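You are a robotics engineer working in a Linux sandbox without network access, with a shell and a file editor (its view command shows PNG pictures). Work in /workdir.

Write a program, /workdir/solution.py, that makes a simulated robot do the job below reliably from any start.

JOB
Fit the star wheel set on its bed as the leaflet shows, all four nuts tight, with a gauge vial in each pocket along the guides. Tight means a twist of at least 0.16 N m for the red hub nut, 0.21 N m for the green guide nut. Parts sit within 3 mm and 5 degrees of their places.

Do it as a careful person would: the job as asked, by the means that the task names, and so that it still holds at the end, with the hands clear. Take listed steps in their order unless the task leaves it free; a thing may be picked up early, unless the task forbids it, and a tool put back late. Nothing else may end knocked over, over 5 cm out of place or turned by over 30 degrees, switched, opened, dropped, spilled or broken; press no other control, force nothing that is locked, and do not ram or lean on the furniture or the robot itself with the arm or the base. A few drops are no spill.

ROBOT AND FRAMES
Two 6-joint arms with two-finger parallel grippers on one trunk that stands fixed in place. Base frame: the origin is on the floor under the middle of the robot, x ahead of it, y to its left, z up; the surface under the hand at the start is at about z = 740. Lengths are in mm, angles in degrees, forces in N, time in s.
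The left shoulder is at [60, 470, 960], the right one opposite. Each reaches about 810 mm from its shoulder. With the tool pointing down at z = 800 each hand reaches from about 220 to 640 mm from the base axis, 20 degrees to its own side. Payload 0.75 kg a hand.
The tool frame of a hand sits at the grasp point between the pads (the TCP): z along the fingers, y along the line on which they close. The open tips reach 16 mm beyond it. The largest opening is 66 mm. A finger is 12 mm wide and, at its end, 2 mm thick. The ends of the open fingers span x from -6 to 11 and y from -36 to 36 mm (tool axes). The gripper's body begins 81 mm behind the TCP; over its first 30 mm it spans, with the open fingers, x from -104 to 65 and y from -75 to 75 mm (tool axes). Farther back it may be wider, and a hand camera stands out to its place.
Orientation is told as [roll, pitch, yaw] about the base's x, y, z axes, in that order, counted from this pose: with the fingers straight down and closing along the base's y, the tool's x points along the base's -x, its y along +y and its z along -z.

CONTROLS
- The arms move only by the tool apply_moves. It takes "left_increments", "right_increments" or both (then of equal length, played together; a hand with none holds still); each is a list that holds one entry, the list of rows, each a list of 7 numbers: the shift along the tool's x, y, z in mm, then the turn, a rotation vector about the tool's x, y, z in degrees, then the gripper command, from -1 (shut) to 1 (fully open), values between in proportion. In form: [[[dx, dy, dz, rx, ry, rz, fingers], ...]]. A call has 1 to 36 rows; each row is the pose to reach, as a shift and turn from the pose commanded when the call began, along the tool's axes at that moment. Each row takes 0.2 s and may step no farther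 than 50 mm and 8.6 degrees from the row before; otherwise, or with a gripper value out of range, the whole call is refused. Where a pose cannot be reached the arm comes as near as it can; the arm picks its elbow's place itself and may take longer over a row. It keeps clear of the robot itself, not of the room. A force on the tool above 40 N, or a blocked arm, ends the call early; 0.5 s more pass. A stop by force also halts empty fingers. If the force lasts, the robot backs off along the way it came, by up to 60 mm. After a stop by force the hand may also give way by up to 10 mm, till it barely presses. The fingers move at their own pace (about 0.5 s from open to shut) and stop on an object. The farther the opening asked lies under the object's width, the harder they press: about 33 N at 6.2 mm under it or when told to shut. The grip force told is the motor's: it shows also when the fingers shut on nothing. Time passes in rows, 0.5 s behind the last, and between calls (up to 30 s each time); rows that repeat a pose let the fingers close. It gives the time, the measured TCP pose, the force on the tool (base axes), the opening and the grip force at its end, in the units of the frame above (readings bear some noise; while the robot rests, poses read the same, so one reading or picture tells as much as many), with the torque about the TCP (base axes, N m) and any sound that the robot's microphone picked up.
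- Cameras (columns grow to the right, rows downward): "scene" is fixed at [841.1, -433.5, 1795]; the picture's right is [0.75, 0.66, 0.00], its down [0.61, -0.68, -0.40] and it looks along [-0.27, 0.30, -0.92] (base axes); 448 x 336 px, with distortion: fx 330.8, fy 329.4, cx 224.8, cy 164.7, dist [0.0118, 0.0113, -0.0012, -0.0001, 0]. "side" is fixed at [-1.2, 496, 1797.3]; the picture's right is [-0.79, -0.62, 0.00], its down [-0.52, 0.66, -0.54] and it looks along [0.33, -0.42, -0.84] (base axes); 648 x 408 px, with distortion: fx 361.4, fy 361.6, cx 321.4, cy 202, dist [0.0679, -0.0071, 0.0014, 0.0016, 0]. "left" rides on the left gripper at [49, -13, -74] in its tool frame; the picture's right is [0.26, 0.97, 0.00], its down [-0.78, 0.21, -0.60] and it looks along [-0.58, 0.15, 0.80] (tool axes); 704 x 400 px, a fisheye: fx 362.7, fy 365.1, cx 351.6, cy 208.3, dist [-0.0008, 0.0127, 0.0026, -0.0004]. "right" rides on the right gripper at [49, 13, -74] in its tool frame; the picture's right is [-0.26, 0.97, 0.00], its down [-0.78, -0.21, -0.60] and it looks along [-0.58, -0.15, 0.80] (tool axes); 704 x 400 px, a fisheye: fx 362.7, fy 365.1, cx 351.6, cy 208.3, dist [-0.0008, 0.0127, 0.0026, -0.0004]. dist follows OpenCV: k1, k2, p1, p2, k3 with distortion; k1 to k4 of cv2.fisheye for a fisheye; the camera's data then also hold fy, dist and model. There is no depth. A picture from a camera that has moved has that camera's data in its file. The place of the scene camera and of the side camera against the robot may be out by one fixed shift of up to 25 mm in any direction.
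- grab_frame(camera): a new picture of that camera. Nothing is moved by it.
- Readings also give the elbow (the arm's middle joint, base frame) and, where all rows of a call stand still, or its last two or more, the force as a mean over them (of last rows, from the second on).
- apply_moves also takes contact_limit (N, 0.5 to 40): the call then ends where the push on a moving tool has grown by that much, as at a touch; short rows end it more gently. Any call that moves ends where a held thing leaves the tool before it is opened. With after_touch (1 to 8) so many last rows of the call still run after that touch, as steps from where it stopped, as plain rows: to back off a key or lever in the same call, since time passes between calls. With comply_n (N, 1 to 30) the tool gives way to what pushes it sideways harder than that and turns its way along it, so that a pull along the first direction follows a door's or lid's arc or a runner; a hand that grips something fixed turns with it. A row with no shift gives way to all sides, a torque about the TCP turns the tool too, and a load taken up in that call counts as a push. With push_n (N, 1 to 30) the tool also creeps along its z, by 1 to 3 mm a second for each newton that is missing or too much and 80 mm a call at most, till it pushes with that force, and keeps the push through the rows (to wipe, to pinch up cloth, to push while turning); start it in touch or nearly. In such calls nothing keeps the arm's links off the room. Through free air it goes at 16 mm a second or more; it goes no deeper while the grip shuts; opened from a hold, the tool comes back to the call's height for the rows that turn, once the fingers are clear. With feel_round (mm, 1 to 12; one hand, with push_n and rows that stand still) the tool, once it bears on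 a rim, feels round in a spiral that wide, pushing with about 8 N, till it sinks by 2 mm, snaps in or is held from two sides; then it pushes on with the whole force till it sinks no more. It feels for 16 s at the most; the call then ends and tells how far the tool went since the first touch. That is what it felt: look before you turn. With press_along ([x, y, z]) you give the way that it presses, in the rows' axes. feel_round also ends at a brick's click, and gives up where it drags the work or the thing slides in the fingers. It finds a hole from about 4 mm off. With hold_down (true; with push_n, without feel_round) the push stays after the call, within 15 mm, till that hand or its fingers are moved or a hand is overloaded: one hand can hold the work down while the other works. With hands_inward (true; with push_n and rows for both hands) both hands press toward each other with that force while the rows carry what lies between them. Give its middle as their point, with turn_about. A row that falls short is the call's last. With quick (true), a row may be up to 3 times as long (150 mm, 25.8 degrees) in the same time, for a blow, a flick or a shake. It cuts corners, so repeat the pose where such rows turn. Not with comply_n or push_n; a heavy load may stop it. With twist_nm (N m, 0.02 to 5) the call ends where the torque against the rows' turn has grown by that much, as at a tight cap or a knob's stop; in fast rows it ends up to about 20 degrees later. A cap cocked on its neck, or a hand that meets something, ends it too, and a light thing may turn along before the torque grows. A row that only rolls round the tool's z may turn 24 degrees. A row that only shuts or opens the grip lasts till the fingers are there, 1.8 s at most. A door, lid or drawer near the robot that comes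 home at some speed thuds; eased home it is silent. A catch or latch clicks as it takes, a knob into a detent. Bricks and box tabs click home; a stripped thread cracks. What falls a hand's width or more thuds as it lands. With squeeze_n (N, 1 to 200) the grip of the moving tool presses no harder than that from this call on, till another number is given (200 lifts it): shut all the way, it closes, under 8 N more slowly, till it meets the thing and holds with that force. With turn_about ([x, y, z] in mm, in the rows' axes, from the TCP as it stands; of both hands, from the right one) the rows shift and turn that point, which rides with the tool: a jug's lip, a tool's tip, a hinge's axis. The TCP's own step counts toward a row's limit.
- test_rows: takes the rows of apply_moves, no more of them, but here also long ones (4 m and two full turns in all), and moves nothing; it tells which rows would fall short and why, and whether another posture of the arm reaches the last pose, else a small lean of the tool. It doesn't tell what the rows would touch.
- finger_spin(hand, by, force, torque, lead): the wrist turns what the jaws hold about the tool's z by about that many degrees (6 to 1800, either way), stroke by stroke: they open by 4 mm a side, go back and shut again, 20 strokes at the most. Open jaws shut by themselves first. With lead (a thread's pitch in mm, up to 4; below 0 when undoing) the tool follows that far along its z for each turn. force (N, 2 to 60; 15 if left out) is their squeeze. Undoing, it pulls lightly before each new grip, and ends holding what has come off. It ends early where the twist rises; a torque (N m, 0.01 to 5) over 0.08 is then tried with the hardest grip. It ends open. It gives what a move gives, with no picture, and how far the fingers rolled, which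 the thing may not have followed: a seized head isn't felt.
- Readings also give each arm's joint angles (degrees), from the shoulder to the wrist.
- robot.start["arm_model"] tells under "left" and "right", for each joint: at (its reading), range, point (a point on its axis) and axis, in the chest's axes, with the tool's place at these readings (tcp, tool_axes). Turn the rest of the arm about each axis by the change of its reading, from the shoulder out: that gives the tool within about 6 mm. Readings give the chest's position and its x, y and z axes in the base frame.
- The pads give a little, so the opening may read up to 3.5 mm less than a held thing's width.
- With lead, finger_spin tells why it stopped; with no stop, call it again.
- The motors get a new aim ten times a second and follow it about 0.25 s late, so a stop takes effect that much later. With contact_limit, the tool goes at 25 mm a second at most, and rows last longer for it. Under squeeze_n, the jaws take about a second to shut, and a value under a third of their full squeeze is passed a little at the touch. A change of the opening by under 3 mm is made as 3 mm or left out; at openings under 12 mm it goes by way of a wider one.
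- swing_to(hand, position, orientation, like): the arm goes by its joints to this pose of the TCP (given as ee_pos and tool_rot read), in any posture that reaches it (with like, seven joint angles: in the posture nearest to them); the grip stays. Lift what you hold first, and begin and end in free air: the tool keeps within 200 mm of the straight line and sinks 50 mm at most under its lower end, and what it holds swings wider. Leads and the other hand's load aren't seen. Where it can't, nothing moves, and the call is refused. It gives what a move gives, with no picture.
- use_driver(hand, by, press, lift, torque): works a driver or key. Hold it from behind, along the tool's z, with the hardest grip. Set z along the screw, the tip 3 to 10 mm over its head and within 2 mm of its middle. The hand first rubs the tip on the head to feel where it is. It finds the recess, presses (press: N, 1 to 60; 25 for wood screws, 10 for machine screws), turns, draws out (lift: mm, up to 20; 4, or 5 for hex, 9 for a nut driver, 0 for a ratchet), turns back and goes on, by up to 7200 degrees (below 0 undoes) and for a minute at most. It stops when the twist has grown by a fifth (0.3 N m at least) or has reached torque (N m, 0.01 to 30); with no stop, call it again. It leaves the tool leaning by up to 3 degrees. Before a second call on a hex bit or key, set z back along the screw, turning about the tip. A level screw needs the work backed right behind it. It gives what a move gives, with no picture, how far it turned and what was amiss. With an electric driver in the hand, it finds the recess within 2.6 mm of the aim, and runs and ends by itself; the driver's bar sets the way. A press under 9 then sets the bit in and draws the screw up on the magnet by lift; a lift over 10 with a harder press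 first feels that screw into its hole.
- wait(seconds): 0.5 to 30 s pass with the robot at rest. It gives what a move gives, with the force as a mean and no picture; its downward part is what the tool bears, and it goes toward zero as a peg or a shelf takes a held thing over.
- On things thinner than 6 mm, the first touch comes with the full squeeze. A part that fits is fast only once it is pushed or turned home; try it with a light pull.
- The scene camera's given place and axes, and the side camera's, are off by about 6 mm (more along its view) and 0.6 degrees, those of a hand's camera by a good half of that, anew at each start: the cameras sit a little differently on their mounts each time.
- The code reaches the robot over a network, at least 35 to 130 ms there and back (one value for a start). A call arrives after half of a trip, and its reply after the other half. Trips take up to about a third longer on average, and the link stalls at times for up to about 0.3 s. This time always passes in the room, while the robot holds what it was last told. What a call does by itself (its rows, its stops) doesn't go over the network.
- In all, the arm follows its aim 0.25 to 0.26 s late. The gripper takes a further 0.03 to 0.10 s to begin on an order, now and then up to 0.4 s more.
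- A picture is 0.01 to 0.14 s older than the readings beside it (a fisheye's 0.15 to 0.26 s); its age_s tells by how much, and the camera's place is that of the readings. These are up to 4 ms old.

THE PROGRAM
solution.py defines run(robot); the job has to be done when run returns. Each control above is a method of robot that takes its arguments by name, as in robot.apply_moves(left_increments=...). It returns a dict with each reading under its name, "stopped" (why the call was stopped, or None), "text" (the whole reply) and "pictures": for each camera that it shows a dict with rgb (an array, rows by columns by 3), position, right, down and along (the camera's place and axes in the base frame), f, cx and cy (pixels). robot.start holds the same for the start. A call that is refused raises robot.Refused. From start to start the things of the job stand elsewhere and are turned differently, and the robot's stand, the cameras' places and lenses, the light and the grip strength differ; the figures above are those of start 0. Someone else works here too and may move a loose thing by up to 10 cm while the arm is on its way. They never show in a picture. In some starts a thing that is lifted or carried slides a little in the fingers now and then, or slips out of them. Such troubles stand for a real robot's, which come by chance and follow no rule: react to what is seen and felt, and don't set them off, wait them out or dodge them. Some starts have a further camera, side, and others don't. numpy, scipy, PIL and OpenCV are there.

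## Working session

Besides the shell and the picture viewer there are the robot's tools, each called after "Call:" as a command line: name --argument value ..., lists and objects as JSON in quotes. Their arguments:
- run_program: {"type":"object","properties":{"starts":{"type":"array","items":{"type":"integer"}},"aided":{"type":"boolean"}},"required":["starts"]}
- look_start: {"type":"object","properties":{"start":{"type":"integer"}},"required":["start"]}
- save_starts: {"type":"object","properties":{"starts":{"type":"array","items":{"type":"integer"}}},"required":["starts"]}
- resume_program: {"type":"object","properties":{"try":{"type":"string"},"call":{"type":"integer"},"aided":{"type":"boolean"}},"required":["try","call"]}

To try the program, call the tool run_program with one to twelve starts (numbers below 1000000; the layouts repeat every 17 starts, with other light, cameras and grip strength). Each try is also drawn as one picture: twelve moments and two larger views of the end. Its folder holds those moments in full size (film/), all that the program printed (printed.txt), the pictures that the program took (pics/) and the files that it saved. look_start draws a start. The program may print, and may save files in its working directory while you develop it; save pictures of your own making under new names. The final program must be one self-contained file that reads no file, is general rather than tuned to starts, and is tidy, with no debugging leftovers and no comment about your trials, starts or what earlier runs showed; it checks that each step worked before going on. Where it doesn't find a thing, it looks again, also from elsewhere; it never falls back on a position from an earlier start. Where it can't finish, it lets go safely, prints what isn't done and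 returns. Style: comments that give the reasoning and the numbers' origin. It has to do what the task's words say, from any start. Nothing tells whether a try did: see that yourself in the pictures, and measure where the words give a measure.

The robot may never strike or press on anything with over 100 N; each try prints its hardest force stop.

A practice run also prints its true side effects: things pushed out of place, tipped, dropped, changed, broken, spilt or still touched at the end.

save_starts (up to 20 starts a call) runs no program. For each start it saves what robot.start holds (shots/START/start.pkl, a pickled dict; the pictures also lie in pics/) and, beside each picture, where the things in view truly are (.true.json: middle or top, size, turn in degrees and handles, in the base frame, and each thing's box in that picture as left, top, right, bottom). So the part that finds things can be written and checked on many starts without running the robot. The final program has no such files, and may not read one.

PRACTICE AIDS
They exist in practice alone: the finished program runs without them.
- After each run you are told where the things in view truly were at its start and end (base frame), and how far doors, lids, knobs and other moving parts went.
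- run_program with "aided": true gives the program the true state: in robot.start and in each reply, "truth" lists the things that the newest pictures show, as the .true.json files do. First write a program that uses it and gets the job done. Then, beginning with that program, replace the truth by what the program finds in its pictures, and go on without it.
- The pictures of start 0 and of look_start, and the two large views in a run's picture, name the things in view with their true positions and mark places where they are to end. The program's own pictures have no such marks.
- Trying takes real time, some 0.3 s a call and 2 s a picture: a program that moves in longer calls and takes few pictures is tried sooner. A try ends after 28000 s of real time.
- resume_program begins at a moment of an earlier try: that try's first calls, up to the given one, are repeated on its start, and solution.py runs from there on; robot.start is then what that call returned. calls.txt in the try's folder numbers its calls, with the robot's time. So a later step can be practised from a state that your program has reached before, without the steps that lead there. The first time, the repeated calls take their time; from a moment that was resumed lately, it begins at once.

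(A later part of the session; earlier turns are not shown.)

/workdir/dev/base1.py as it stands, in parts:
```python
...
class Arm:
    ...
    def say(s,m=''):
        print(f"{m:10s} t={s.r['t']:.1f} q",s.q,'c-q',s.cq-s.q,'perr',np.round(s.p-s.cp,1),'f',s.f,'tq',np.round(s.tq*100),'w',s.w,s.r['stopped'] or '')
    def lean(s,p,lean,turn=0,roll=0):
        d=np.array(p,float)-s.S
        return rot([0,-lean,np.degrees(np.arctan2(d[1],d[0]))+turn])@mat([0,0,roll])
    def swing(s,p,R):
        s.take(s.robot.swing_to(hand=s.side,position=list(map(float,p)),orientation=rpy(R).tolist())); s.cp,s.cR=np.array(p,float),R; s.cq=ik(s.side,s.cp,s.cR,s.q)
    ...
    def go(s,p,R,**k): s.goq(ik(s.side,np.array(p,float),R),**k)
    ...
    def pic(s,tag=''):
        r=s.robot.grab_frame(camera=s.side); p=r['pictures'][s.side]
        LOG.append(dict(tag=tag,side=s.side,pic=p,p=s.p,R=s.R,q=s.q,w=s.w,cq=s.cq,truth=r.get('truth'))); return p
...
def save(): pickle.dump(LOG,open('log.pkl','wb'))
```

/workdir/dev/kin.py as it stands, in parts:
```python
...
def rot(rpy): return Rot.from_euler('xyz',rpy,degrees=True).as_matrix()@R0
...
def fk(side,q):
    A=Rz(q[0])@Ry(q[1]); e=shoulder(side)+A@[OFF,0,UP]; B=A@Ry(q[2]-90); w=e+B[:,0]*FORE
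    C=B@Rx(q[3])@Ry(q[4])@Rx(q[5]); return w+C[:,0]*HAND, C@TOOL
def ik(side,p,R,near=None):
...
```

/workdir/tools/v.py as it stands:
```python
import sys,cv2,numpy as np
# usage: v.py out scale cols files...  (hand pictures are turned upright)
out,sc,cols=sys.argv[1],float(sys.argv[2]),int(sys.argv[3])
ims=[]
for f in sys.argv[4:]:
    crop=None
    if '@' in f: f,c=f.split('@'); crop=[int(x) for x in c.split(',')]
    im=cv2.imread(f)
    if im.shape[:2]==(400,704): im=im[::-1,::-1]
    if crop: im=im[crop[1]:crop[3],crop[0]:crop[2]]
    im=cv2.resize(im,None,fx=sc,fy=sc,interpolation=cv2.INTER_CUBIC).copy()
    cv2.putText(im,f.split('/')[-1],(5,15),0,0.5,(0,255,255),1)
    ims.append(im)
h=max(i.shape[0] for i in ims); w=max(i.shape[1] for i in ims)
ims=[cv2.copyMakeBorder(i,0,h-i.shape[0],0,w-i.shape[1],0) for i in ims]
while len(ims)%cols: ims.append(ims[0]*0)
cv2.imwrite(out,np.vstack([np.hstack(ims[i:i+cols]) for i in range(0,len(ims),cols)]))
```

Call:
run_program --starts '[0]' --aided true

```text
start 0: the program ran to its end; ended at 142 s after 144 calls; force stops 0; side effects: none; picture: runs/007_start0/film.png
truly, at the start (base frame, mm): shaft collar middle [287.0, -154.0, 746.0], turned 94.0 degrees; star wheel middle [683.0, -195.0, 751.0], turned -70.0 degrees; curved guide middle [414.0, 450.0, 745.0], turned -73.0 degrees; star wheel middle [649.0, -406.0, 751.0], turned 135.0 degrees; curved guide middle [684.0, 322.0, 745.0], turned -122.0 degrees; post spacer middle [333.0, -308.0, 746.0], turned -112.0 degrees; post spacer middle [429.0, -203.0, 746.0], turned -170.0 degrees; post spacer middle [556.0, -228.0, 746.0], turned -33.0 degrees; gauge vial middle [427.0, 144.0, 771.0], turned 156.0 degrees; gauge vial middle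 [460.0, 27.0, 771.0], turned 142.0 degrees; gauge vial middle [404.0, -92.0, 771.0], turned -32.0 degrees; gauge vial middle [460.0, -133.0, 771.0], turned 108.0 degrees; red hub nut middle [516.0, -287.0, 753.0], turned -178.0 degrees; green guide nut middle [465.0, 196.0, 753.0], turned -85.0 degrees; green guide nut middle [503.0, 301.0, 753.0], turned 154.0 degrees; green guide nut middle [407.0, 260.0, 753.0], turned 110.0 degrees
truly, at the end (base frame, mm): shaft collar middle [287.0, -154.0, 746.0], turned 94.0 degrees; star wheel middle [683.0, -195.0, 751.0], turned -70.0 degrees; curved guide middle [414.0, 450.0, 745.0], turned -73.0 degrees; star wheel middle [649.0, -406.0, 751.0], turned 135.0 degrees; curved guide middle [684.0, 322.0, 745.0], turned -122.0 degrees; post spacer middle [333.0, -308.0, 746.0], turned -112.0 degrees; post spacer middle [429.0, -203.0, 746.0], turned -170.0 degrees; post spacer middle [556.0, -228.0, 746.0], turned -33.0 degrees; gauge vial middle [427.0, 144.0, 771.0], turned 156.0 degrees; gauge vial middle [460.0, 27.0, 771.0], turned 142.0 degrees; gauge vial middle [404.0, -92.0, 771.0], turned -32.0 degrees; gauge vial middle [460.0, -133.0, 771.0], turned 108.0 degrees; red hub nut middle [516.0, -287.0, 753.0], turned -178.0 degrees; green guide nut middle [465.0, 196.0, 753.0], turned -85.0 degrees; green guide nut middle [503.0, 301.0, 753.0], turned 154.0 degrees; green guide nut middle [407.0, 260.0, 753.0], turned 110.0 degrees
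15.2] f [-1.   0.8  0.4] tq [-3. -5.  1.] w 65.9 
5 0.5      t=94.1 q [-38.67  46.59  58.72  -0.11  48.31   0.68] c-q [ 0.01 -1.23 -0.19  0.11 -0.2  -0.18] perr [ -2.9   1.8 -15.3] f [-3.2  2.1 -0.1] tq [ -5. -11.   0.] w 65.9 
5 0.25     t=94.9 q [-38.67  46.59  58.71  -0.11  48.31   0.68] c-q [ 0.01 -1.23 -0.18  0.11 -0.2  -0.43] perr [ -2.8   1.8 -15.2] f [-1.1  1.2  0.9] tq [-2. -6.  0.] w 65.9 
5 0        t=95.7 q [-38.67  46.61  58.67  -0.11  48.34   0.29] c-q [ 0.01 -1.25 -0.14  0.11 -0.24 -0.29] perr [ -2.8   1.8 -15.2] f [-2.5  2.5 -0.4] tq [-7. -6. -3.] w 65.9 
5 -0.5     t=96.5 q [-38.66  46.62  58.62  -0.1   48.4   -0.03] c-q [ 0.   -1.26 -0.09  0.1  -0.29 -0.47] perr [ -2.7   1.8 -15.1] f [-3.   1.6 -0.3] tq [ -5. -10.   0.] w 65.9 
5 -1       t=97.3 q [-38.66  46.64  58.6   -0.11  48.4   -0.51] c-q [ 0.   -1.28 -0.07  0.11 -0.3  -0.49] perr [ -2.7   1.8 -15.2] f [ 2.2 -1.4  0.1] tq [ 3.  0. -3.] w 65.9 
5 -1.5     t=98.1 q [-38.66  46.64  58.6   -0.11  48.4   -0.92] c-q [-0.   -1.28 -0.07  0.11 -0.3  -0.58] perr [ -2.7   1.8 -15.2] f [-2.1  1.8 -0.8] tq [-7. -6.  1.] w 65.9 
5 -2       t=99.0 q [-38.65  46.65  58.59  -0.11  48.39  -1.53] c-q [-0.01 -1.29 -0.06  0.11 -0.29 -0.47] perr [ -2.6   1.8 -15.2] f [-2.7  2.1  0.1] tq [-8. -9.  1.] w 65.9 
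5 -2.5     t=99.9 q [-38.66  46.64  58.59  -0.1   48.4   -2.02] c-q [-0.   -1.28 -0.06  0.1  -0.29 -0.48] perr [ -2.6   1.8 -15.1] f [-2.3  2.3 -0.7] tq [-9. -7.  1.] w 65.9 
5 0        t=100.7 q [-38.65  46.65  58.58  -0.11  48.39  -0.12] c-q [-0.01 -1.29 -0.05  0.11 -0.29  0.12] perr [ -2.5   1.8 -15.1] f [-1.1 -0.2  0.5] tq [6. 6. 1.] w 65.9 
wait       t=106.5 q [-38.63  46.68  58.58  -0.12  48.38   0.08] c-q [-0.03 -1.31 -0.05  0.12 -0.27 -0.08] perr [ -2.4   1.9 -15.4] f [0.1 0.8 0.9] tq [1. 7. 0.] w 65.9 
wait       t=127.0 q [-38.58  46.78  58.57  -0.18  48.28   0.11] c-q [-0.08 -1.41 -0.04  0.18 -0.17 -0.11] perr [ -2.    2.1 -16.3] f [-0.6  0.8  0.2] tq [ 2. -1.  5.] w 65.9 
go         t=131.2 q [-58.05  17.89 100.02  42.71  44.31 -74.2 ] c-q [-0.39 -2.35  0.15  0.87 -0.07 -0.92] perr [  0.8   2.4 -20.7] f [ 2.8 -4.1 -0.8] tq [ 8. 11. 11.] w 65.9 
           t=137.2 q [ 42.22  10.05 111.53  63.44  39.38 -92.58] c-q [ 0.23 -0.15  0.1   0.42 -0.36 -0.23] perr [ 0.7 -1.3 -1.3] f [ 0.3 -0.2  2.2] tq [ 0.  9. 10.] w 65.9 
           t=141.7 q [ 46.28  -4.19 131.94  70.64  19.11 -85.66] c-q [-0.   -1.66 -0.14 -0.06 -0.04  0.34] perr [ -0.8  -0.6 -12.8] f [ 4.   3.1 -1.1] tq [ 0.  6. 15.] w 65.9
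```

```bash
cd /workdir && sed -n 3,100p runs/007_start0/printed.txt | awk '{print}' | sed -e 's/t=[0-9.]* //' -e 's/ w 65.9//' -e 's/  */ /g' | cut -c1-150 | sed -n 1,78p; P=runs/007_start0/pics; python3 tools/v.py view/a.png 1.4 2 $(ls $P/*right.png | tail -3)
```

```text
go q [-39.01 45.78 59.48 0.32 48.41 -0.59] c-q [ 0.35 -0.41 -0.95 -0.32 -0.3 0.59] perr [ -6.4 1.2 -11.4] f [-5.6 3.9 0.7] tq [11. 13. 0.] 
0 -2 q [-40.52 45.92 59.12 -0.03 48.39 -0.13] c-q [-0.14 -0.56 -0.59 0.03 -0.29 0.13] perr [ -2.3 3.9 -10.6] f [-3.7 4. 0.3] tq [-2. -3. 3.] 
0 -1.5 q [-40.27 45.97 59.02 -0.1 48.37 0.19] c-q [ 0.11 -0.61 -0.49 0.1 -0.27 -0.19] perr [ -4. 1.4 -10.5] f [-2. 2.2 0.8] tq [ 4. 9. -4.] 
0 -1 q [-39.84 46. 58.88 0.08 48.47 -0.1 ] c-q [ 0.18 -0.64 -0.35 -0.08 -0.36 0.1 ] perr [ -3.9 0.9 -10. ] f [-5.7 5.2 -0.5] tq [ -3. -13. 2.] 
0 -0.5 q [-39.24 46.03 58.78 -0.24 48.25 0.17] c-q [ 0.08 -0.67 -0.25 0.24 -0.14 -0.17] perr [-2.9 0.4 -9.4] f [ 1.4 -1.2 1.2] tq [ 8. 13. 0.] 
0 0 q [-38.87 46.06 58.79 0.01 48.19 0.01] c-q [ 0.21 -0.69 -0.26 -0.01 -0.09 -0.01] perr [-3.4 -0.3 -9.6] f [-1.6 1.6 0.7] tq [-3. 6. 0.] 
0 0.25 q [-38.44 46.05 58.82 -0.11 48.21 0.17] c-q [ 0.03 -0.69 -0.29 0.11 -0.1 -0.17] perr [-2.5 1.1 -9.8] f [-2.8 1.2 0.4] tq [-2. -3. -2.] 
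0 0.5 q [-38.19 46.1 58.77 -0.31 48.19 0.3 ] c-q [ 0.03 -0.73 -0.24 0.31 -0.08 -0.3 ] perr [-2.6 0.5 -9.9] f [-1. 1.5 -0.1] tq [-5. -6. 0.] 
0 0.75 q [-38.09 46.11 58.79 0.08 48.19 0.08] c-q [ 0.18 -0.74 -0.26 -0.08 -0.09 -0.08] perr [ -3.1 0.1 -10.2] f [-1.8 1.8 0.5] tq [-8. -6. -1.] 
0 1 q [-37.82 46.15 58.71 0.07 48.28 0.07] c-q [ 0.17 -0.79 -0.18 -0.07 -0.17 -0.07] perr [ -3. 0.2 -10.3] f [-2. 0.8 -0.4] tq [-7. -8. 3.] 
0 0.75 q [-37.82 46.13 58.76 0.07 48.24 0.07] c-q [-0.09 -0.77 -0.24 -0.07 -0.14 -0.07] perr [ -1.3 2.5 -10.4] f [-0.9 1.9 -0.7] tq [-8. 2. -2.] 
0 0.5 q [-37.93 46.13 58.77 -0.1 48.25 0.21] c-q [-0.23 -0.76 -0.25 0.1 -0.15 -0.21] perr [ -0.7 3.4 -10.4] f [-1.5 1.6 0. ] tq [-5. -9. -1.] 
0 0.25 q [-38.21 46.15 58.75 -0.2 48.28 0.2 ] c-q [-0.2 -0.78 -0.22 0.2 -0.18 -0.2 ] perr [ -1. 3. -10.5] f [-0.3 0.9 -0.2] tq [-5. -7. 1.] 
0 0 q [-38.47 46.17 58.79 -0.08 48.29 -0.1 ] c-q [-0.19 -0.81 -0.26 0.08 -0.18 0.1 ] perr [ -1.1 3.3 -11. ] f [-0.4 0.4 1.1] tq [-10. -4. 1.] 
0 -0.5 q [-39.07 46.17 58.78 0.28 48.28 -0.31] c-q [-0.09 -0.81 -0.25 -0.28 -0.18 0.31] perr [ -1.1 3.1 -10.9] f [ 0.5 -0.6 1.4] tq [-4. -4. 1.] 
0 -1 q [-39.47 46.13 58.83 -0.01 48.39 -0.12] c-q [-0.19 -0.77 -0.3 0.01 -0.29 0.12] perr [ -1.2 3.8 -11. ] f [-3.6 3.7 0.3] tq [ -7. -13. -1.] 
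0 -1.5 q [-40.03 46.14 58.87 0.09 48.17 -0.19] c-q [-0.13 -0.77 -0.34 -0.09 -0.06 0.19] perr [ -1.1 3.1 -11. ] f [-3.9 2.2 -0.1] tq [ 1. -6. -1.] 
0 -2 q [-40.56 46.14 59.12 0.12 48.09 -0.11] c-q [-0.1 -0.78 -0.59 -0.12 0.02 0.11] perr [ -1.9 3.5 -12.6] f [-3.8 3.9 0.6] tq [-2. -8. 1.] 
0 -2.5 q [-41.14 46.14 58.82 0.26 48.29 -0.14] c-q [-0.02 -0.78 -0.29 -0.26 -0.18 0.14] perr [ -1.7 2.6 -10.9] f [0.6 0.5 0.9] tq [11. 15. -3.] 
0 0 q [-38.77 46.24 58.71 0.1 48.38 -0.01] c-q [ 0.11 -0.87 -0.18 -0.1 -0.28 0.01] perr [ -2.9 1.1 -11.4] f [0.4 0.6 0.5] tq [-6. -3. -1.] 
1 -2 q [-38.7 46.22 58.68 -0.01 48.46 -0.03] c-q [ 0.04 -2.86 -0.16 0.01 -0.35 0.03] perr [ -4.6 3. -33.6] f [ 0.2 -0.9 -1.3] tq [-4. -9. 1.] 
1 -1.5 q [-38.68 46.18 58.72 -0. 48.22 -0.03] c-q [ 0.03 -2.32 -0.19 0. -0.11 0.03] perr [ -3.6 2.5 -27.4] f [ 3.3 -1.9 -1.2] tq [5. 3. 1.] 
1 -1 q [-38.7 46.18 58.72 0.09 48.29 -0.02] c-q [ 0.04 -1.81 -0.19 -0.09 -0.19 0.02] perr [ -3.2 2.3 -21.8] f [-2.8 3.1 -1.6] tq [-13. -10. 0.] 
1 -0.5 q [-38.69 46.13 58.36 -0.13 48.6 -0.03] c-q [ 0.03 -1.27 0.17 0.13 -0.49 0.03] perr [ -2.4 1.1 -13.8] f [-1.8 1.6 1.1] tq [-4. -5. 2.] 
1 0 q [-38.68 46.16 58.41 -0.09 48.43 -0. ] c-q [ 0.02 -0.79 0.12 0.09 -0.32 0. ] perr [-1.6 0.7 -8.6] f [-3. 2. 0.3] tq [ -4. -12. 0.] 
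1 0.25 q [-38.69 46.22 58.81 -0.1 48.19 -0. ] c-q [ 0.03 -0.6 -0.28 0.1 -0.09 0. ] perr [-2.2 1.1 -8.7] f [ 1.6 -1.1 1.3] tq [ 7. 11. 0.] 
1 0.5 q [-38.71 46.36 58.96 0.26 48.28 -0.03] c-q [ 0.05 -0.49 -0.43 -0.26 -0.18 0.03] perr [-2.4 2.1 -8.6] f [-4.7 2.8 0.4] tq [-2. -5. -2.] 
1 0.75 q [-38.71 46.39 58.93 0.09 48.22 -0.03] c-q [ 0.05 -0.28 -0.4 -0.09 -0.11 0.03] perr [-2.2 1.4 -5.9] f [-0.5 -0.2 2.4] tq [13. 7. -3.] 
1 1 q [-38.69 46.95 58.97 0.09 48.16 -0.02] c-q [ 0.03 -0.59 -0.44 -0.09 -0.05 0.02] perr [-2.4 1.9 -9.5] f [-6.5 4.1 -0.8] tq [ -8. -13. -4.] 
1 0.75 q [-38.68 46.99 58.78 0.1 48.5 -0.02] c-q [ 0.02 -0.88 -0.25 -0.1 -0.39 0.02] perr [ -2.9 2.4 -12. ] f [-5.4 4.9 0.4] tq [ -8. -11. -5.] 
1 0.5 q [-38.69 46.97 58.57 -0.1 48.68 -0.01] c-q [ 0.03 -1.11 -0.04 0.1 -0.57 0.01] perr [ -3.3 1.8 -13.5] f [-1.5 0.6 0. ] tq [1. 3. 2.] 
1 0.25 q [-38.68 46.98 58.7 -0.21 48.41 0.09] c-q [ 0.02 -1.37 -0.17 0.21 -0.3 -0.09] perr [ -3.5 1.8 -16.8] f [ 2. -3.7 0.8] tq [12. 8. -2.] 
1 0 q [-38.66 46.98 58.71 -0.31 48.39 0.08] c-q [ 0. -1.61 -0.18 0.31 -0.28 -0.08] perr [ -3.8 2. -19.6] f [ 3.4 -3.5 -0.1] tq [ 1. 11. 5.] 
1 -0.5 q [-38.66 46.98 58.69 -0.3 48.38 0.09] c-q [-0. -2.11 -0.16 0.3 -0.28 -0.09] perr [ -4.2 2.4 -25.1] f [ 4.3 -2.4 0.3] tq [ 9. 10. -1.] 
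1 -1 q [-38.65 46.92 58.72 -0.3 48.49 0.09] c-q [-0.01 -2.56 -0.19 0.3 -0.39 -0.09] perr [ -4.9 3.1 -30.4] f [ 0.5 0.1 -1.6] tq [5. 4. 1.] 
1 -1.5 q [-38.65 46.91 58.7 0.07 48.39 0.06] c-q [-0.01 -3.05 -0.17 -0.07 -0.29 -0.06] perr [ -4.5 3.9 -35.6] f [ 6.6 -4.7 -1.9] tq [ 5. 12. 2.] 
1 -2 q [-38.63 46.56 58.67 -0.02 48.46 0.09] c-q [-0.03 -3.2 -0.14 0.02 -0.35 -0.09] perr [ -4.5 3.9 -37.2] f [ 4.1 -3.5 -1.4] tq [14. 8. 1.] 
1 -2.5 q [-38.66 46.21 58.61 -0.13 48.5 0.07] c-q [-0. -3.35 -0.08 0.13 -0.39 -0.07] perr [ -4.6 3.3 -38.6] f [ 1.7 -0.2 -1.8] tq [ 2. -4. 2.] 
1 0 q [-38.65 46.21 58.62 0.1 48.28 -0.01] c-q [-0.01 -0.84 -0.09 -0.1 -0.17 0.01] perr [ -1.5 1.7 -10.3] f [-1.4 1.5 0.9] tq [-4. -8. -3.] 
2 -2 q [-38.66 46.14 56.66 0.07 48.56 -0.04] c-q [-0. -0.78 -0.13 -0.07 -0.46 0.04] perr [ -2.1 2. -10.5] f [-5.6 4.6 -0.2] tq [ -7. -10. -1.] 
2 -1.5 q [-38.66 46.16 56.86 0. 48.34 -0.02] c-q [ 0. -0.79 0.17 -0. -0.24 0.02] perr [-0.9 0.7 -8.2] f [ 0.9 -1.6 2.2] tq [ 9. 11. 0.] 
2 -1 q [-38.66 46.22 57.28 0. 48.16 -0.02] c-q [-0. -0.85 0.25 -0. -0.05 0.02] perr [-0.1 0.2 -8. ] f [ 0.2 -0.6 0.7] tq [ 1. -5. -3.] 
2 -0.5 q [-38.64 46.23 57.94 0.01 48.3 -0.01] c-q [-0.02 -0.87 0.09 -0.01 -0.19 0.01] perr [-1. 1.1 -9.5] f [ 1. -1.3 1.1] tq [ 4. -2. 1.] 
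2 0 q [-38.63 46.28 58.25 0.01 48.27 -0.01] c-q [-0.03 -0.91 0.28 -0.01 -0.16 0.01] perr [-0.2 0.7 -8.6] f [ 1.2 -1.7 0.3] tq [-1. -4. 2.] 
2 0.25 q [-38.68 46.28 58.49 0.06 48.28 -0.04] c-q [ 0.02 -0.91 0.29 -0.06 -0.17 0.04] perr [-0.6 0.3 -8.5] f [ 0.7 -0.5 0.7] tq [ -5. -14. 2.] 
2 0.5 q [-38.64 46.31 59.07 0.01 48.28 -0.02] c-q [-0.02 -0.95 -0.04 -0.01 -0.18 0.02] perr [ -1.5 1.5 -11. ] f [ 2.3 -1.7 1.2] tq [ 9. 7. -3.] 
2 0.75 q [-38.65 46.31 59.18 -0.09 48.26 0.01] c-q [-0.01 -0.95 0.1 0.09 -0.16 -0.01] perr [ -1.2 0.8 -10.1] f [ 0.7 -1. 0.6] tq [-4. -5. -4.] 
2 1 q [-38.65 46.35 59.78 -0.1 48.07 0.01] c-q [-0.01 -0.98 -0.26 0.1 0.03 -0.01] perr [ -2.2 1.5 -12.5] f [ 3.5 -2.4 1.8] tq [10. 10. 1.] 
2 0.75 q [-38.65 46.34 59.81 -0.11 48.08 -0.02] c-q [-0.01 -0.98 -0.53 0.11 0.03 0.02] perr [ -3.1 2.2 -14.3] f [-2.5 2.1 -0.6] tq [-2. -8. 1.] 
2 0.5 q [-38.64 46.31 59.17 -0.11 48.56 -0.02] c-q [-0.02 -0.94 -0.14 0.11 -0.46 0.02] perr [ -2.8 2.1 -12.1] f [-5.3 3.9 -1.3] tq [-6. -8. 0.] 
2 0.25 q [-38.63 46.33 59.09 0.09 48.58 -0. ] c-q [-0.03 -0.96 -0.31 -0.09 -0.48 0. ] perr [ -3.1 3.1 -13.5] f [-5. 3.4 -0.1] tq [-3. -4. 4.] 
2 0 q [-38.65 46.32 58.83 -0.14 48.5 -0.02] c-q [-0.01 -0.96 -0.3 0.14 -0.39 0.02] perr [ -3.3 2.3 -13.3] f [0.2 0.7 1.2] tq [ 8. 6. -2.] 
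2 -0.5 q [-38.65 46.32 58.53 -0.11 48.5 -0.02] c-q [-0.01 -0.96 -0.5 0.11 -0.39 0.02] perr [ -3.9 2.8 -14.7] f [-4.3 4.4 -0.8] tq [-5. 1. 0.] 
2 -1 q [-38.64 46.33 57.89 0.01 48.45 -0.11] c-q [-0.02 -0.97 -0.36 -0.01 -0.35 0.11] perr [ -2.9 2.7 -13.9] f [-4.9 4.9 -0.4] tq [-6. -8. 0.] 
2 -1.5 q [-38.66 46.36 57.47 0.1 48.56 -0.11] c-q [-0. -0.99 -0.44 -0.1 -0.45 0.11] perr [ -3.4 3.1 -15. ] f [-4.2 4.1 -0.2] tq [3. 7. 1.] 
2 -2 q [-38.63 46.28 57.01 0.21 48.51 -0.09] c-q [-0.03 -0.92 -0.48 -0.21 -0.4 0.09] perr [ -2.9 3.5 -14.3] f [-1.7 1.9 0.5] tq [6. 8. 2.] 
2 -2.5 q [-38.65 46.26 56.19 -0.02 48.69 -0.11] c-q [-0.01 -0.9 -0.17 0.02 -0.59 0.11] perr [ -2.8 2.2 -12.3] f [-5.9 4.3 -0.8] tq [ -8. -12. 3.] 
2 0 q [-38.67 46.38 57.62 0.11 48.72 -0.11] c-q [ 0.01 -1.01 0.91 -0.11 -0.61 0.11] perr [ 0.6 -0.2 -6.2] f [ 1.2 -0.4 0.3] tq [-9. -6. 0.] 
3 -2 q [-38.64 46.41 58.26 -1.58 48.55 -0.18] c-q [-0.01 -1.04 0.27 -0.42 -0.45 0.18] perr [ -0.6 2.1 -10.6] f [ 1.1 -1. 1.1] tq [ 9. 6. -3.] 
3 -1.5 q [-38.66 46.41 58.5 -1.7 48.49 -0.1 ] c-q [-0. -1.04 0.03 0.2 -0.39 0.1 ] perr [ -2.4 1.2 -12. ] f [-3.8 3.5 -0.3] tq [-10. -7. 2.] 
3 -1 q [-38.65 46.4 58.63 -1.02 48.21 -0.13] c-q [-0.01 -1.04 -0.1 0.02 -0.1 0.13] perr [ -1.8 1.5 -12.4] f [ 2.7 -2.6 1.3] tq [ 8. 13. 2.] 
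3 -0.5 q [-38.66 46.43 58.62 -0.81 48.49 -0.21] c-q [-0. -1.07 -0.09 0.31 -0.38 0.21] perr [ -3. 1.4 -13.1] f [-5. 3.7 -0.6] tq [ -9. -11. 1.] 
3 0 q [-38.63 46.43 58.67 -0.49 48.44 0.17] c-q [-0.03 -1.06 -0.14 0.49 -0.33 -0.17] perr [ -3.2 1.3 -13.3] f [ 2.6 -2.5 2.5] tq [ 7. 16. -1.] 
3 0.25 q [-38.67 46.42 58.82 0.29 48.2 -0.03] c-q [ 0.01 -1.06 -0.29 -0.04 -0.09 0.03] perr [ -2.5 2. -13.9] f [ 2.8 -2.2 1.5] tq [ 6. 11. -1.] 
3 0.5 q [-38.68 46.43 58.83 0.35 48.19 -0.05] c-q [ 0.02 -1.07 -0.3 0.15 -0.09 0.05] perr [ -2.9 1.6 -14.1] f [-1.2 1.6 1. ] tq [1. 3. 5.] 
3 0.75 q [-38.67 46.44 58.83 0.48 48.19 -0.05] c-q [ 0.01 -1.07 -0.3 0.27 -0.08 0.05] perr [ -3. 1.4 -14.1] f [-1.4 1.4 -0.2] tq [-3. -1. 2.] 
3 1 q [-38.64 46.47 58.8 0.69 48.19 -0.02] c-q [-0.02 -1.11 -0.27 0.31 -0.08 0.02] perr [ -2.8 1.6 -14.3] f [ 2.1 -1.7 0.6] tq [3. 9. 1.] 
3 0.75 q [-38.65 46.46 58.91 0.71 48.23 -0.09] c-q [-0.01 -1.09 -0.38 0.04 -0.12 0.09] perr [ -2.9 2.4 -14.9] f [ 3.2 -2.9 -0.2] tq [ 1. 13. -2.] 
3 0.5 q [-38.66 46.43 59. 0.61 48.19 -0.1 ] c-q [ 0. -1.06 -0.47 -0.11 -0.08 0.1 ] perr [ -2.9 2.7 -15.1] f [-1.9 2. 0.2] tq [-5. -3. 0.] 
3 0.25 q [-38.65 46.44 58.98 0.51 48.2 -0.11] c-q [-0.01 -1.07 -0.45 -0.26 -0.1 0.11] perr [ -2.6 3.1 -15.1] f [-1.9 1.3 -0.5] tq [ -3. -12. 1.] 
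3 0 q [-38.66 46.43 58.98 0.41 48.2 -0.12] c-q [-0. -1.07 -0.45 -0.41 -0.1 0.12] perr [ -2.4 3.3 -15. ] f [-1.1 2. -0.1] tq [-3. -5. 1.] 
3 -0.5 q [-38.65 46.47 58.76 -0.4 48.45 0.08] c-q [-0.01 -1.11 -0.23 -0.1 -0.34 -0.08] perr [ -2.7 2.6 -14.4] f [-5.3 4. -0.5] tq [ -9. -12. 2.] 
3 -1 q [-38.67 46.47 58.65 -0.7 48.47 0.08] c-q [ 0.01 -1.1 -0.12 -0.3 -0.37 -0.08] perr [ -2.2 2.5 -13.6] f [-2.2 2.1 0.3] tq [ 0. -6. -1.] 
3 -1.5 q [-38.65 46.46 58.62 -1.58 48.52 0.2 ] c-q [-0.01 -1.1 -0.09 0.08 -0.42 -0.2 ] perr [ -2.7 2. -13.4] f [-2.5 2.9 0.9] tq [-1. -4. 0.] 
3 -2 q [-38.65 46.47 58.61 -1.78 48.51 0.18] c-q [-0.01 -1.11 -0.08 -0.22 -0.41 -0.18] perr [ -2.2 2.6 -13.5] f [-1.9 1.4 0.7] tq [ 2. -2. 1.] 
3 -2.5 q [-38.64 46.5 58.6 -2.3 48.49 -0.01] c-q [-0.02 -1.13 -0.07 -0.2 -0.39 0.01] perr [ -2.1 2.6 -13.7] f [-1.9 2. 0.3] tq [ 1. -6. -2.] 
3 0 q [-38.65 46.5 58.59 -0.49 48.59 -0.03] c-q [-0.01 -1.14 -0.06 0.49 -0.49 0.03] perr [ -3.4 1.3 -13.8] f [-3.6 2.9 -0.5] tq [-11. -6. -1.] 
4 -2 q [-38.67 46.53 58.56 -0.01 46.57 -0.12] c-q [ 0.01 -1.16 -0.03 0.01 -0.47 0.12] perr [ -2.6 1.9 -14.1] f [ 0.5 -0.3 1.2] tq [ 8. 10. -2.] 
```

View /workdir/view/a.png

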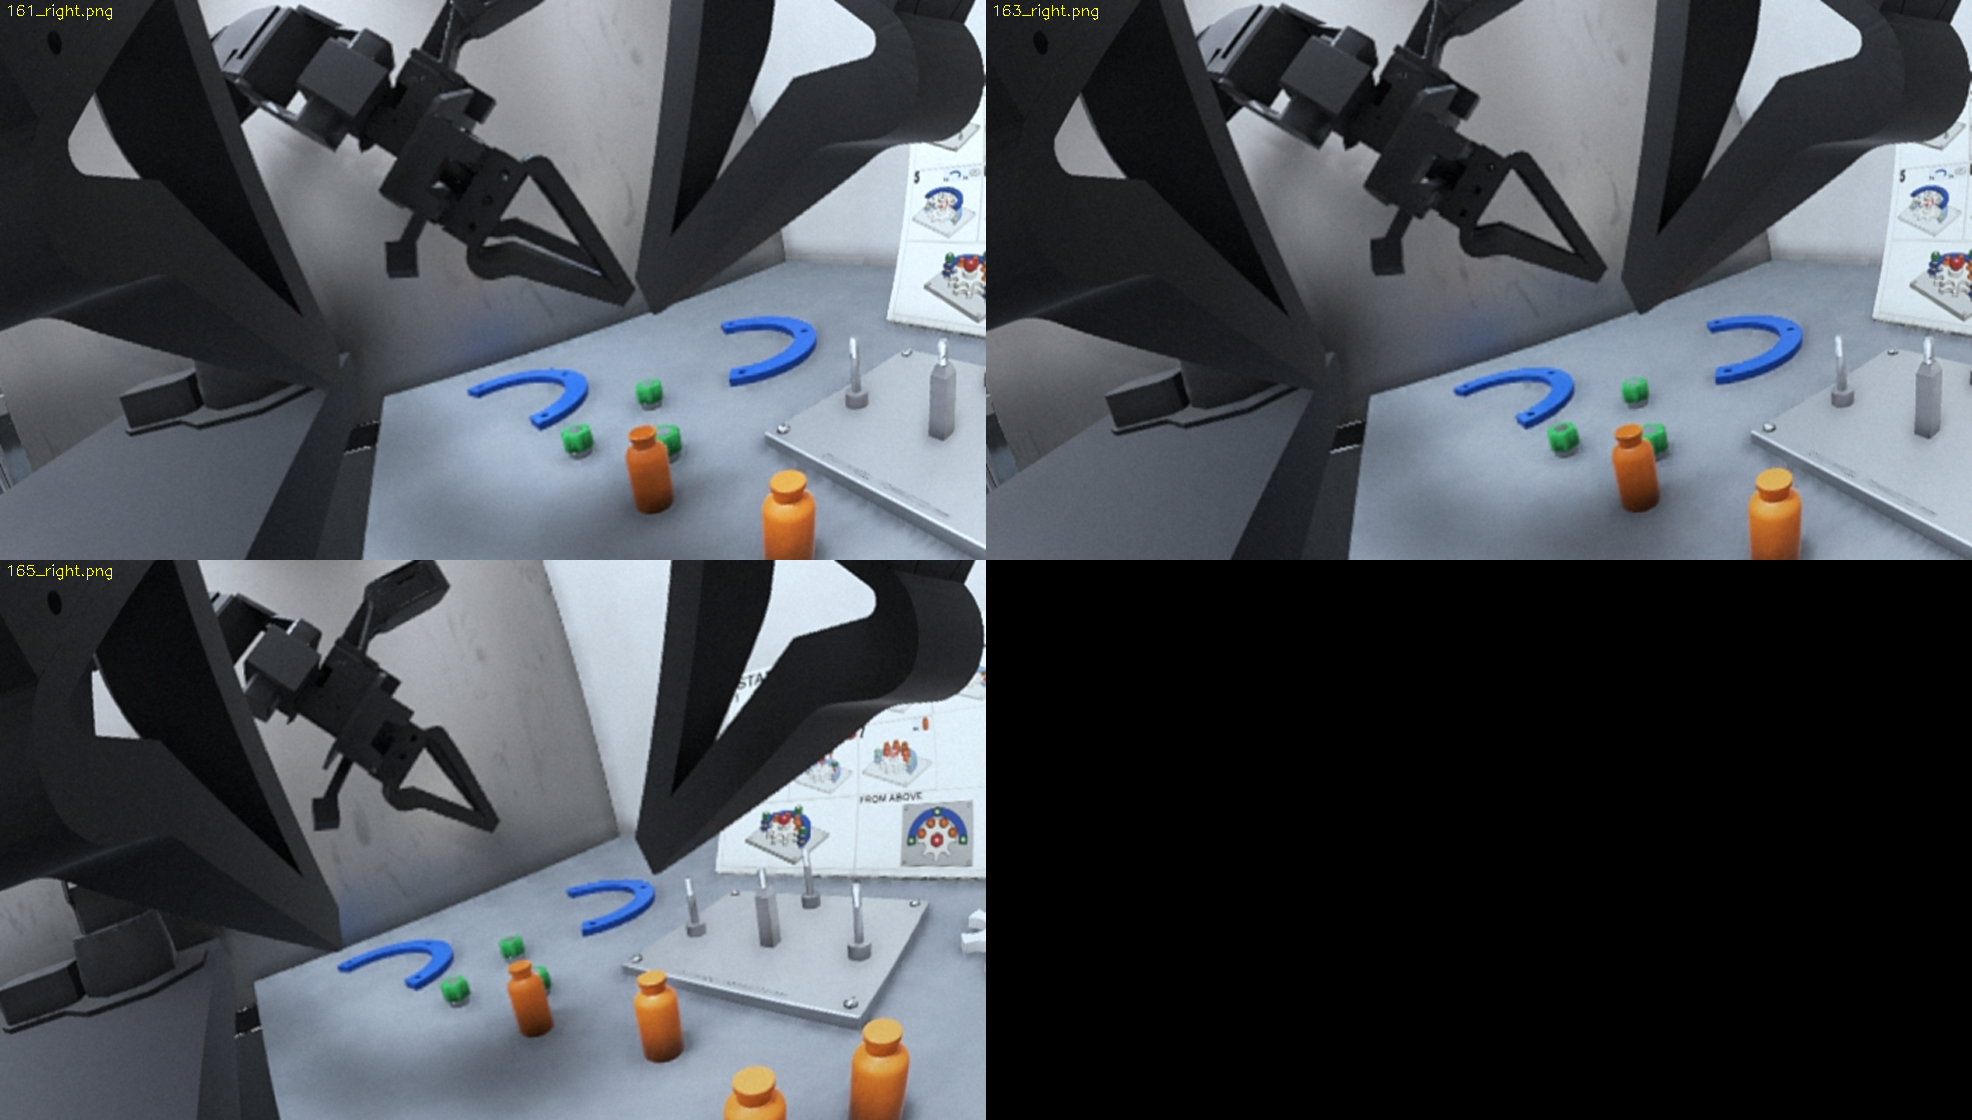

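```bash
cd /workdir && cat > dev/e3.py <<'E'
def run(robot):
    L,R=Arm(robot,'left'),Arm(robot,'right')
    R.swing([350,-300,1000],rot([0,0,0])); R.say()
    L.swing([400,150,1000],rot([0,0,0])); L.say()
    def look(A,P,dist,lean,tag,turn=0):
        Rr=A.lean(P,lean,turn); sg=-1 if A.side=='left' else 1
        d=np.array([-.47,-.15*sg,.87]); d/=np.linalg.norm(d)
        p=np.array(P,float)-Rr@(np.array([49,13*sg,-74])+d*dist)+[0,0,12]
        if ik(A.side,p,Rr) is None: print('no',tag); return
        A.go(p+[0,0,40],Rr); A.go(p,Rr,hold=2); A.say(tag); A.pic(tag)
    def up(A):
        p,Rr=fk(A.side,A.cq); w=p-A.S; w[2]=0; A.go(p+[0,0,70]-w/np.linalg.norm(w)*20,Rr)
    look(R,[649,-406,750],170,20,'wheel'); look(R,[649,-406,750],150,45,'wheel'); up(R)
    look(R,[683,-195,750],200,22,'wheel'); look(R,[683,-195,750],160,45,'wheel'); up(R)
    look(R,[516,-287,753],130,0,'red'); look(R,[516,-287,753],130,45,'red'); up(R)
    look(R,[333,-308,746],125,-15,'spacer'); look(R,[333,-308,746],125,35,'spacer'); up(R)
    look(R,[287,-154,746],130,-15,'collar'); look(R,[287,-154,746],130,30,'collar'); up(R)
    up(R)
    look(R,[605,10,760],280,15,'bed'); look(R,[605,10,760],220,30,'bed');look(R,[605,10,790],170,45,'bed'); up(R)
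    R.go([350,-300,1000],rot([0,0,0]))
    look(L,[684,322,745],220,15,'guide'); look(L,[684,322,745],170,35,'guide'); up(L)
    look(L,[414,450,745],220,-15,'guide'); look(L,[414,450,745],170,20,'guide'); up(L)
    look(L,[503,301,753],125,-5,'green'); look(L,[503,301,753],125,45,'green'); up(L)
    look(L,[427,144,780],160,0,'vial'); look(L,[427,144,780],150,40,'vial'); up(L)
    look(L,[605,10,760],300,5,'bed'); look(L,[605,10,760],230,20,'bed'); look(L,[605,10,790],150,40,'bed')
    save()
E
cat dev/kin.py dev/base1.py dev/e3.py > solution.py
```

```text
(no output)
```

Call:
run_program --starts '[0]' --aided true

```text
start 0: the program ran to its end; ended at 197 s after 83 calls; force stops 0; side effects: none; picture: runs/008_start0/film.png
truly, at the start (base frame, mm): shaft collar middle [287.0, -154.0, 746.0], turned 94.0 degrees; star wheel middle [683.0, -195.0, 751.0], turned -70.0 degrees; curved guide middle [414.0, 450.0, 745.0], turned -73.0 degrees; star wheel middle [649.0, -406.0, 751.0], turned 135.0 degrees; curved guide middle [684.0, 322.0, 745.0], turned -122.0 degrees; post spacer middle [333.0, -308.0, 746.0], turned -112.0 degrees; post spacer middle [429.0, -203.0, 746.0], turned -170.0 degrees; post spacer middle [556.0, -228.0, 746.0], turned -33.0 degrees; gauge vial middle [427.0, 144.0, 771.0], turned 156.0 degrees; gauge vial middle [460.0, 27.0, 771.0], turned 142.0 degrees; gauge vial middle [404.0, -92.0, 771.0], turned -32.0 degrees; gauge vial middle [460.0, -133.0, 771.0], turned 108.0 degrees; red hub nut middle [516.0, -287.0, 753.0], turned -178.0 degrees; green guide nut middle [465.0, 196.0, 753.0], turned -85.0 degrees; green guide nut middle [503.0, 301.0, 753.0], turned 154.0 degrees; green guide nut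 middle [407.0, 260.0, 753.0], turned 110.0 degrees
truly, at the end (base frame, mm): shaft collar middle [287.0, -154.0, 746.0], turned 94.0 degrees; star wheel middle [683.0, -195.0, 751.0], turned -70.0 degrees; curved guide middle [414.0, 450.0, 745.0], turned -73.0 degrees; star wheel middle [649.0, -406.0, 751.0], turned 135.0 degrees; curved guide middle [684.0, 322.0, 745.0], turned -122.0 degrees; post spacer middle [333.0, -308.0, 746.0], turned -112.0 degrees; post spacer middle [429.0, -203.0, 746.0], turned -170.0 degrees; post spacer middle [556.0, -228.0, 746.0], turned -33.0 degrees; gauge vial middle [427.0, 144.0, 771.0], turned 156.0 degrees; gauge vial middle [460.0, 27.0, 771.0], turned 142.0 degrees; gauge vial middle [404.0, -92.0, 771.0], turned -32.0 degrees; gauge vial middle [460.0, -133.0, 771.0], turned 108.0 degrees; red hub nut middle [529.0, -288.0, 753.0], turned -172.0 degrees; green guide nut middle [465.0, 196.0, 753.0], turned -85.0 degrees; green guide nut middle [535.0, 340.0, 753.0], turned 160.0 degrees; green guide nut middle [407.0, 260.0, 753.0], turned 110.0 degrees
6 -5.61 -0.2 ] perr [ 1.3 -0.5 35.5] f [0.6 1.6 2.1] tq [-12.   3.  -1.] w 65.9 
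collar     t=89.5 q [ 56.02   8.01 139.81 -35.11   2.78  36.49] c-q [  -0.27    7.54    0.76 -138.16    3.36  138.06] perr [ 1.7  0.1 36. ] f [0.2 1.4 0.3] tq [-9.  4.  0.] w 65.9 
bed        t=107.6 q [44.9  46.25 43.82 -1.6  77.    3.33] c-q [-0.51 -1.76  6.47  0.77 -6.75 -0.14] perr [-2.3  1.5 15.1] f [5.8 5.9 1.8] tq [-10.   8.   3.] w 65.9 
bed        t=111.4 q [43.87 39.88 69.84 -2.31 40.98  3.61] c-q [-0.3   2.64  1.52  0.45 -4.83 -0.2 ] perr [-3.  -0.4 30.3] f [0.7 1.3 1.4] tq [-8. 12. -6.] w 65.9 
bed        t=114.5 q [43.03 41.76 75.28 -4.3  18.47  4.6 ] c-q [-0.26  3.39  0.85  0.14 -4.7   0.44] perr [-1.6  0.7 33. ] f [1.5 2.  0.9] tq [-6. 10. -2.] w 65.9 
guide      t=124.4 q [-15.65  37.77  74.77   0.51  53.18  -2.2 ] c-q [ 0.05 -0.44  0.07  0.23 -0.34 -0.43] perr [-1.8 -0.6 -4.2] f [ 0.9 -0.6  2. ] tq [ 5. 13. -1.] w 65.9 
guide      t=128.3 q [-14.97  38.52  92.5    3.51  14.5   -4.39] c-q [ 0.07 -0.41  0.15  0.11 -0.23 -0.41] perr [-1.  -0.5 -3.6] f [ 2.1 -0.5  1.4] tq [ 2. 14.  3.] w 65.9 
guide      t=135.0 q [ -6.48  14.09 108.23  -0.82  73.01  -2.85] c-q [ 0.26 -0.08 -0.17  0.01 -0.09  0.21] perr [-1.7 -1.4 -0.9] f [0.1 0.1 0.6] tq [ 1. 12. -2.] w 65.9 
guide      t=140.1 q [ -6.23   2.22 145.2    3.88  12.91  -6.52] c-q [-0.08  0.19  0.12  1.06 -0.58 -1.21] perr [-0.6 -0.2  0.8] f [ 0.6 -0.9  3.3] tq [ 1. 16.  5.] w 65.9 
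green      t=148.7 q [-21.46  38.15  84.1    0.    63.2   -0.82] c-q [-0.1  -0.2   0.29 -0.07 -0.54  0.18] perr [-0.2  1.2 -0.3] f [ 1.3 -0.6  2.1] tq [ 4. 14.  2.] w 65.9 
green      t=158.3 q [ -22.03   26.78  131.28  174.79   22.01 -175.52] c-q [ 0.06 -0.15 -0.2   3.21  0.7  -3.41] perr [-2.3  4.9 -3.9] f [-2.8  1.3  1.6] tq [-11.  -8.  16.] w 65.9 
vial       t=169.7 q [-42.88  29.32  87.98  -0.02  63.29  -1.33] c-q [-0.08 -0.28  0.05  0.02 -0.35 -0.03] perr [-0.6  1.4 -2.1] f [ 0.3 -0.4  1.8] tq [7. 8. 1.] w 65.9 
vial       t=178.7 q [ -43.45   17.91  129.55  171.89    7.19 -173.12] c-q [ 0.08 -0.09  0.09 -0.53  0.35  0.34] perr [-1.  -0.4 -1. ] f [ 0.1 -0.8  2.3] tq [ 4. 10.  4.] w 65.9 
no bed
bed        t=193.0 q [-42.44  45.67  58.39   0.89  56.49  -2.4 ] c-q [ 0.02 -0.38 -0.04  0.04 -0.11 -0.23] perr [-1.1  0.6 -4.5] f [2.  0.6 2.2] tq [11. 12.  0.] w 65.9 
bed        t=196.5 q [-41.27  48.5   67.94   1.01  24.61  -1.51] c-q [ 0.08 -0.52  0.2   0.61 -0.72 -0.76] perr [-2.8  0.1 -6.2] f [ 0.1 -0.9  2.2] tq [ 6. 12. -5.] w 65.9
```

```bash
cd /workdir && sed -e 's/  */ /g' runs/008_start0/printed.txt | cut -c1-170 | head -14; python3 - <<'E'
import pickle,cv2,numpy as np
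L=pickle.load(open('runs/008_start0/log.pkl','rb'))
ims=[]
for i,e in enumerate(L):
    im=e['pic']['rgb'][::-1,::-1,::-1].copy(); cv2.putText(im,f"{i} {e['tag']}",(5,20),0,0.7,(0,255,255),2); ims.append(cv2.resize(im,None,fx=.7,fy=.7,interpolation=cv2.INTER_AREA))
    print(i,e['tag'],[(t['name'][:5],t['centre']) for t in e['truth'] if t['name'] in('red hub nut','green guide nut') and t['centre'][0]>500])
while len(ims)%4: ims.append(ims[0]*0)
cv2.imwrite('view/a.png',np.vstack([np.hstack(ims[i:i+4]) for i in range(0,len(ims),4)]))
E
```

```text
 t=1.4 q [ 30.59 -1.33 105.14 0.09 78.06 30.72] c-q [-0.21 -1.84 0.18 -0.09 -0.2 -0.34] perr [ 0.3 2. -9.9] f [4.2 2.7 1.3] tq [-7. 8. -2.] w 65.9 
 t=2.4 q [-43.48 22.29 71.27 -0.09 86.96 -43.43] c-q [ 0.21 -0.35 -0.11 0.09 -0.07 0.16] perr [-1.7 -1.2 -3.4] f [ 2. -1.3 2.2] tq [10. 11. -1.] w 65.9 
wheel t=7.4 q [ 7.68 34.87 88.46 -0.62 37.28 2.19] c-q [ 0.05 -0.3 0.26 -0.25 -0.56 -0.06] perr [-1. -0.1 -2.1] f [1.4 1. 1. ] tq [-1. 10. -3.] w 65.9 
wheel t=16.3 q [ 7.63 35.3 109.47 -172.99 8.69 173.81] c-q [-0.06 -0.27 -0.24 -0.99 0.61 1.22] perr [-4.1 -0.3 -5.3] f [-0.6 -0.5 2.6] tq [ 2. 14. 2.] w 65.9 
wheel t=26.2 q [25.69 44.03 68.41 -1.27 46.09 2.62] c-q [-0.03 -0.55 0.37 0.31 -0.34 -0.23] perr [-0.1 -0.6 -3.9] f [2.2 0. 1.2] tq [-6. 11. 0.] w 65.9 
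wheel t=30.7 q [ 25.18 44.84 87.9 -14.37 3.59 15.23] c-q [-0.04 -0.31 -0.29 -3.76 -0.58 3.82] perr [-4.1 -1.3 -6.7] f [-1.8 -1.9 2. ] tq [-7. 17. -6.] w 65.9 
red t=37.2 q [22.76 36.93 85.94 -0.09 57.52 0.74] c-q [-0.12 -0.36 0.09 0.09 -0.12 0.03] perr [-1.1 0.4 -2.6] f [1.1 0.7 2.1] tq [-8. 13. 0.] w 65.9 
red t=47.0 q [ 23.03 27.55 128.55 -175.8 19.92 173.01] c-q [ 0.03 -0.15 -0.17 -1.84 0.87 5.62] perr [-2.8 -3.7 -4.1] f [-1.7 0.5 2.7] tq [-13. 10. 9.] w 65.9 
spacer t=58.5 q [ 31.52 22.93 115.88 -0.01 56.14 1. ] c-q [ 0.06 -0.02 0.13 0.29 -0.07 -0.29] perr [ 1.2 -0.6 0.2] f [0.7 0.6 2.7] tq [-9. 10. -1.] w 65.9 
spacer t=67.2 q [ 32.86 1.01 157.24 -172.49 12.53 171.93] c-q [-0.29 11.51 0.27 -4.96 12.52 7.31] perr [-1. -1.1 34.1] f [0.9 0.8 0.3] tq [-11. 9. 19.] w 65.9 
collar t=78.2 q [55.08 28.01 96.48 -0.02 70.86 0.92] c-q [ 0.08 3.77 1.49 0.26 -5.61 -0.2 ] perr [ 1.3 -0.5 35.5] f [0.6 1.6 2.1] tq [-12. 3. -1.] w 65.9 
collar t=89.5 q [ 56.02 8.01 139.81 -35.11 2.78 36.49] c-q [ -0.27 7.54 0.76 -138.16 3.36 138.06] perr [ 1.7 0.1 36. ] f [0.2 1.4 0.3] tq [-9. 4. 0.] w 65.9 
bed t=107.6 q [44.9 46.25 43.82 -1.6 77. 3.33] c-q [-0.51 -1.76 6.47 0.77 -6.75 -0.14] perr [-2.3 1.5 15.1] f [5.8 5.9 1.8] tq [-10. 8. 3.] w 65.9 
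bed t=111.4 q [43.87 39.88 69.84 -2.31 40.98 3.61] c-q [-0.3 2.64 1.52 0.45 -4.83 -0.2 ] perr [-3. -0.4 30.3] f [0.7 1.3 1.4] tq [-8. 12. -6.] w 65.9 
0 wheel [('red h', [516.0, -287.0, 753.0]), ('green', [503.0, 301.0, 753.0])]
1 wheel [('red h', [516.0, -287.0, 753.0]), ('green', [503.0, 301.0, 753.0])]
2 wheel [('red h', [516.0, -287.0, 753.0]), ('green', [503.0, 301.0, 753.0])]
3 wheel [('red h', [516.0, -287.0, 753.0]), ('green', [503.0, 301.0, 753.0])]
4 red [('red h', [516.0, -287.0, 753.0]), ('green', [503.0, 301.0, 753.0])]
5 red [('red h', [529.0, -288.0, 753.0]), ('green', [503.0, 301.0, 753.0])]
6 spacer [('red h', [529.0, -288.0, 753.0]), ('green', [503.0, 301.0, 753.0])]
7 spacer [('red h', [529.0, -288.0, 753.0]), ('green', [503.0, 301.0, 753.0])]
8 collar [('red h', [529.0, -288.0, 753.0]), ('green', [503.0, 301.0, 753.0])]
9 collar [('red h', [529.0, -288.0, 753.0]), ('green', [503.0, 301.0, 753.0])]
10 bed [('red h', [529.0, -288.0, 753.0]), ('green', [503.0, 301.0, 753.0])]
11 bed [('red h', [529.0, -288.0, 753.0]), ('green', [503.0, 301.0, 753.0])]
12 bed [('red h', [529.0, -288.0, 753.0]), ('green', [503.0, 301.0, 753.0])]
13 guide [('red h', [529.0, -288.0, 753.0]), ('green', [503.0, 301.0, 753.0])]
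14 guide [('red h', [529.0, -288.0, 753.0]), ('green', [503.0, 301.0, 753.0])]
15 guide [('red h', [529.0, -288.0, 753.0]), ('green', [503.0, 301.0, 753.0])]
16 guide [('red h', [529.0, -288.0, 753.0]), ('green', [503.0, 301.0, 753.0])]
17 green [('red h', [529.0, -288.0, 753.0]), ('green', [503.0, 301.0, 753.0])]
18 green [('red h', [529.0, -288.0, 753.0]), ('green', [535.0, 340.0, 753.0])]
19 vial [('red h', [529.0, -288.0, 753.0]), ('green', [535.0, 340.0, 753.0])]
20 vial [('red h', [529.0, -288.0, 753.0]), ('green', [535.0, 340.0, 753.0])]
21 bed [('red h', [529.0, -288.0, 753.0]), ('green', [535.0, 340.0, 753.0])]
22 bed [('red h', [529.0, -288.0, 753.0]), ('green', [535.0, 340.0, 753.0])]
```

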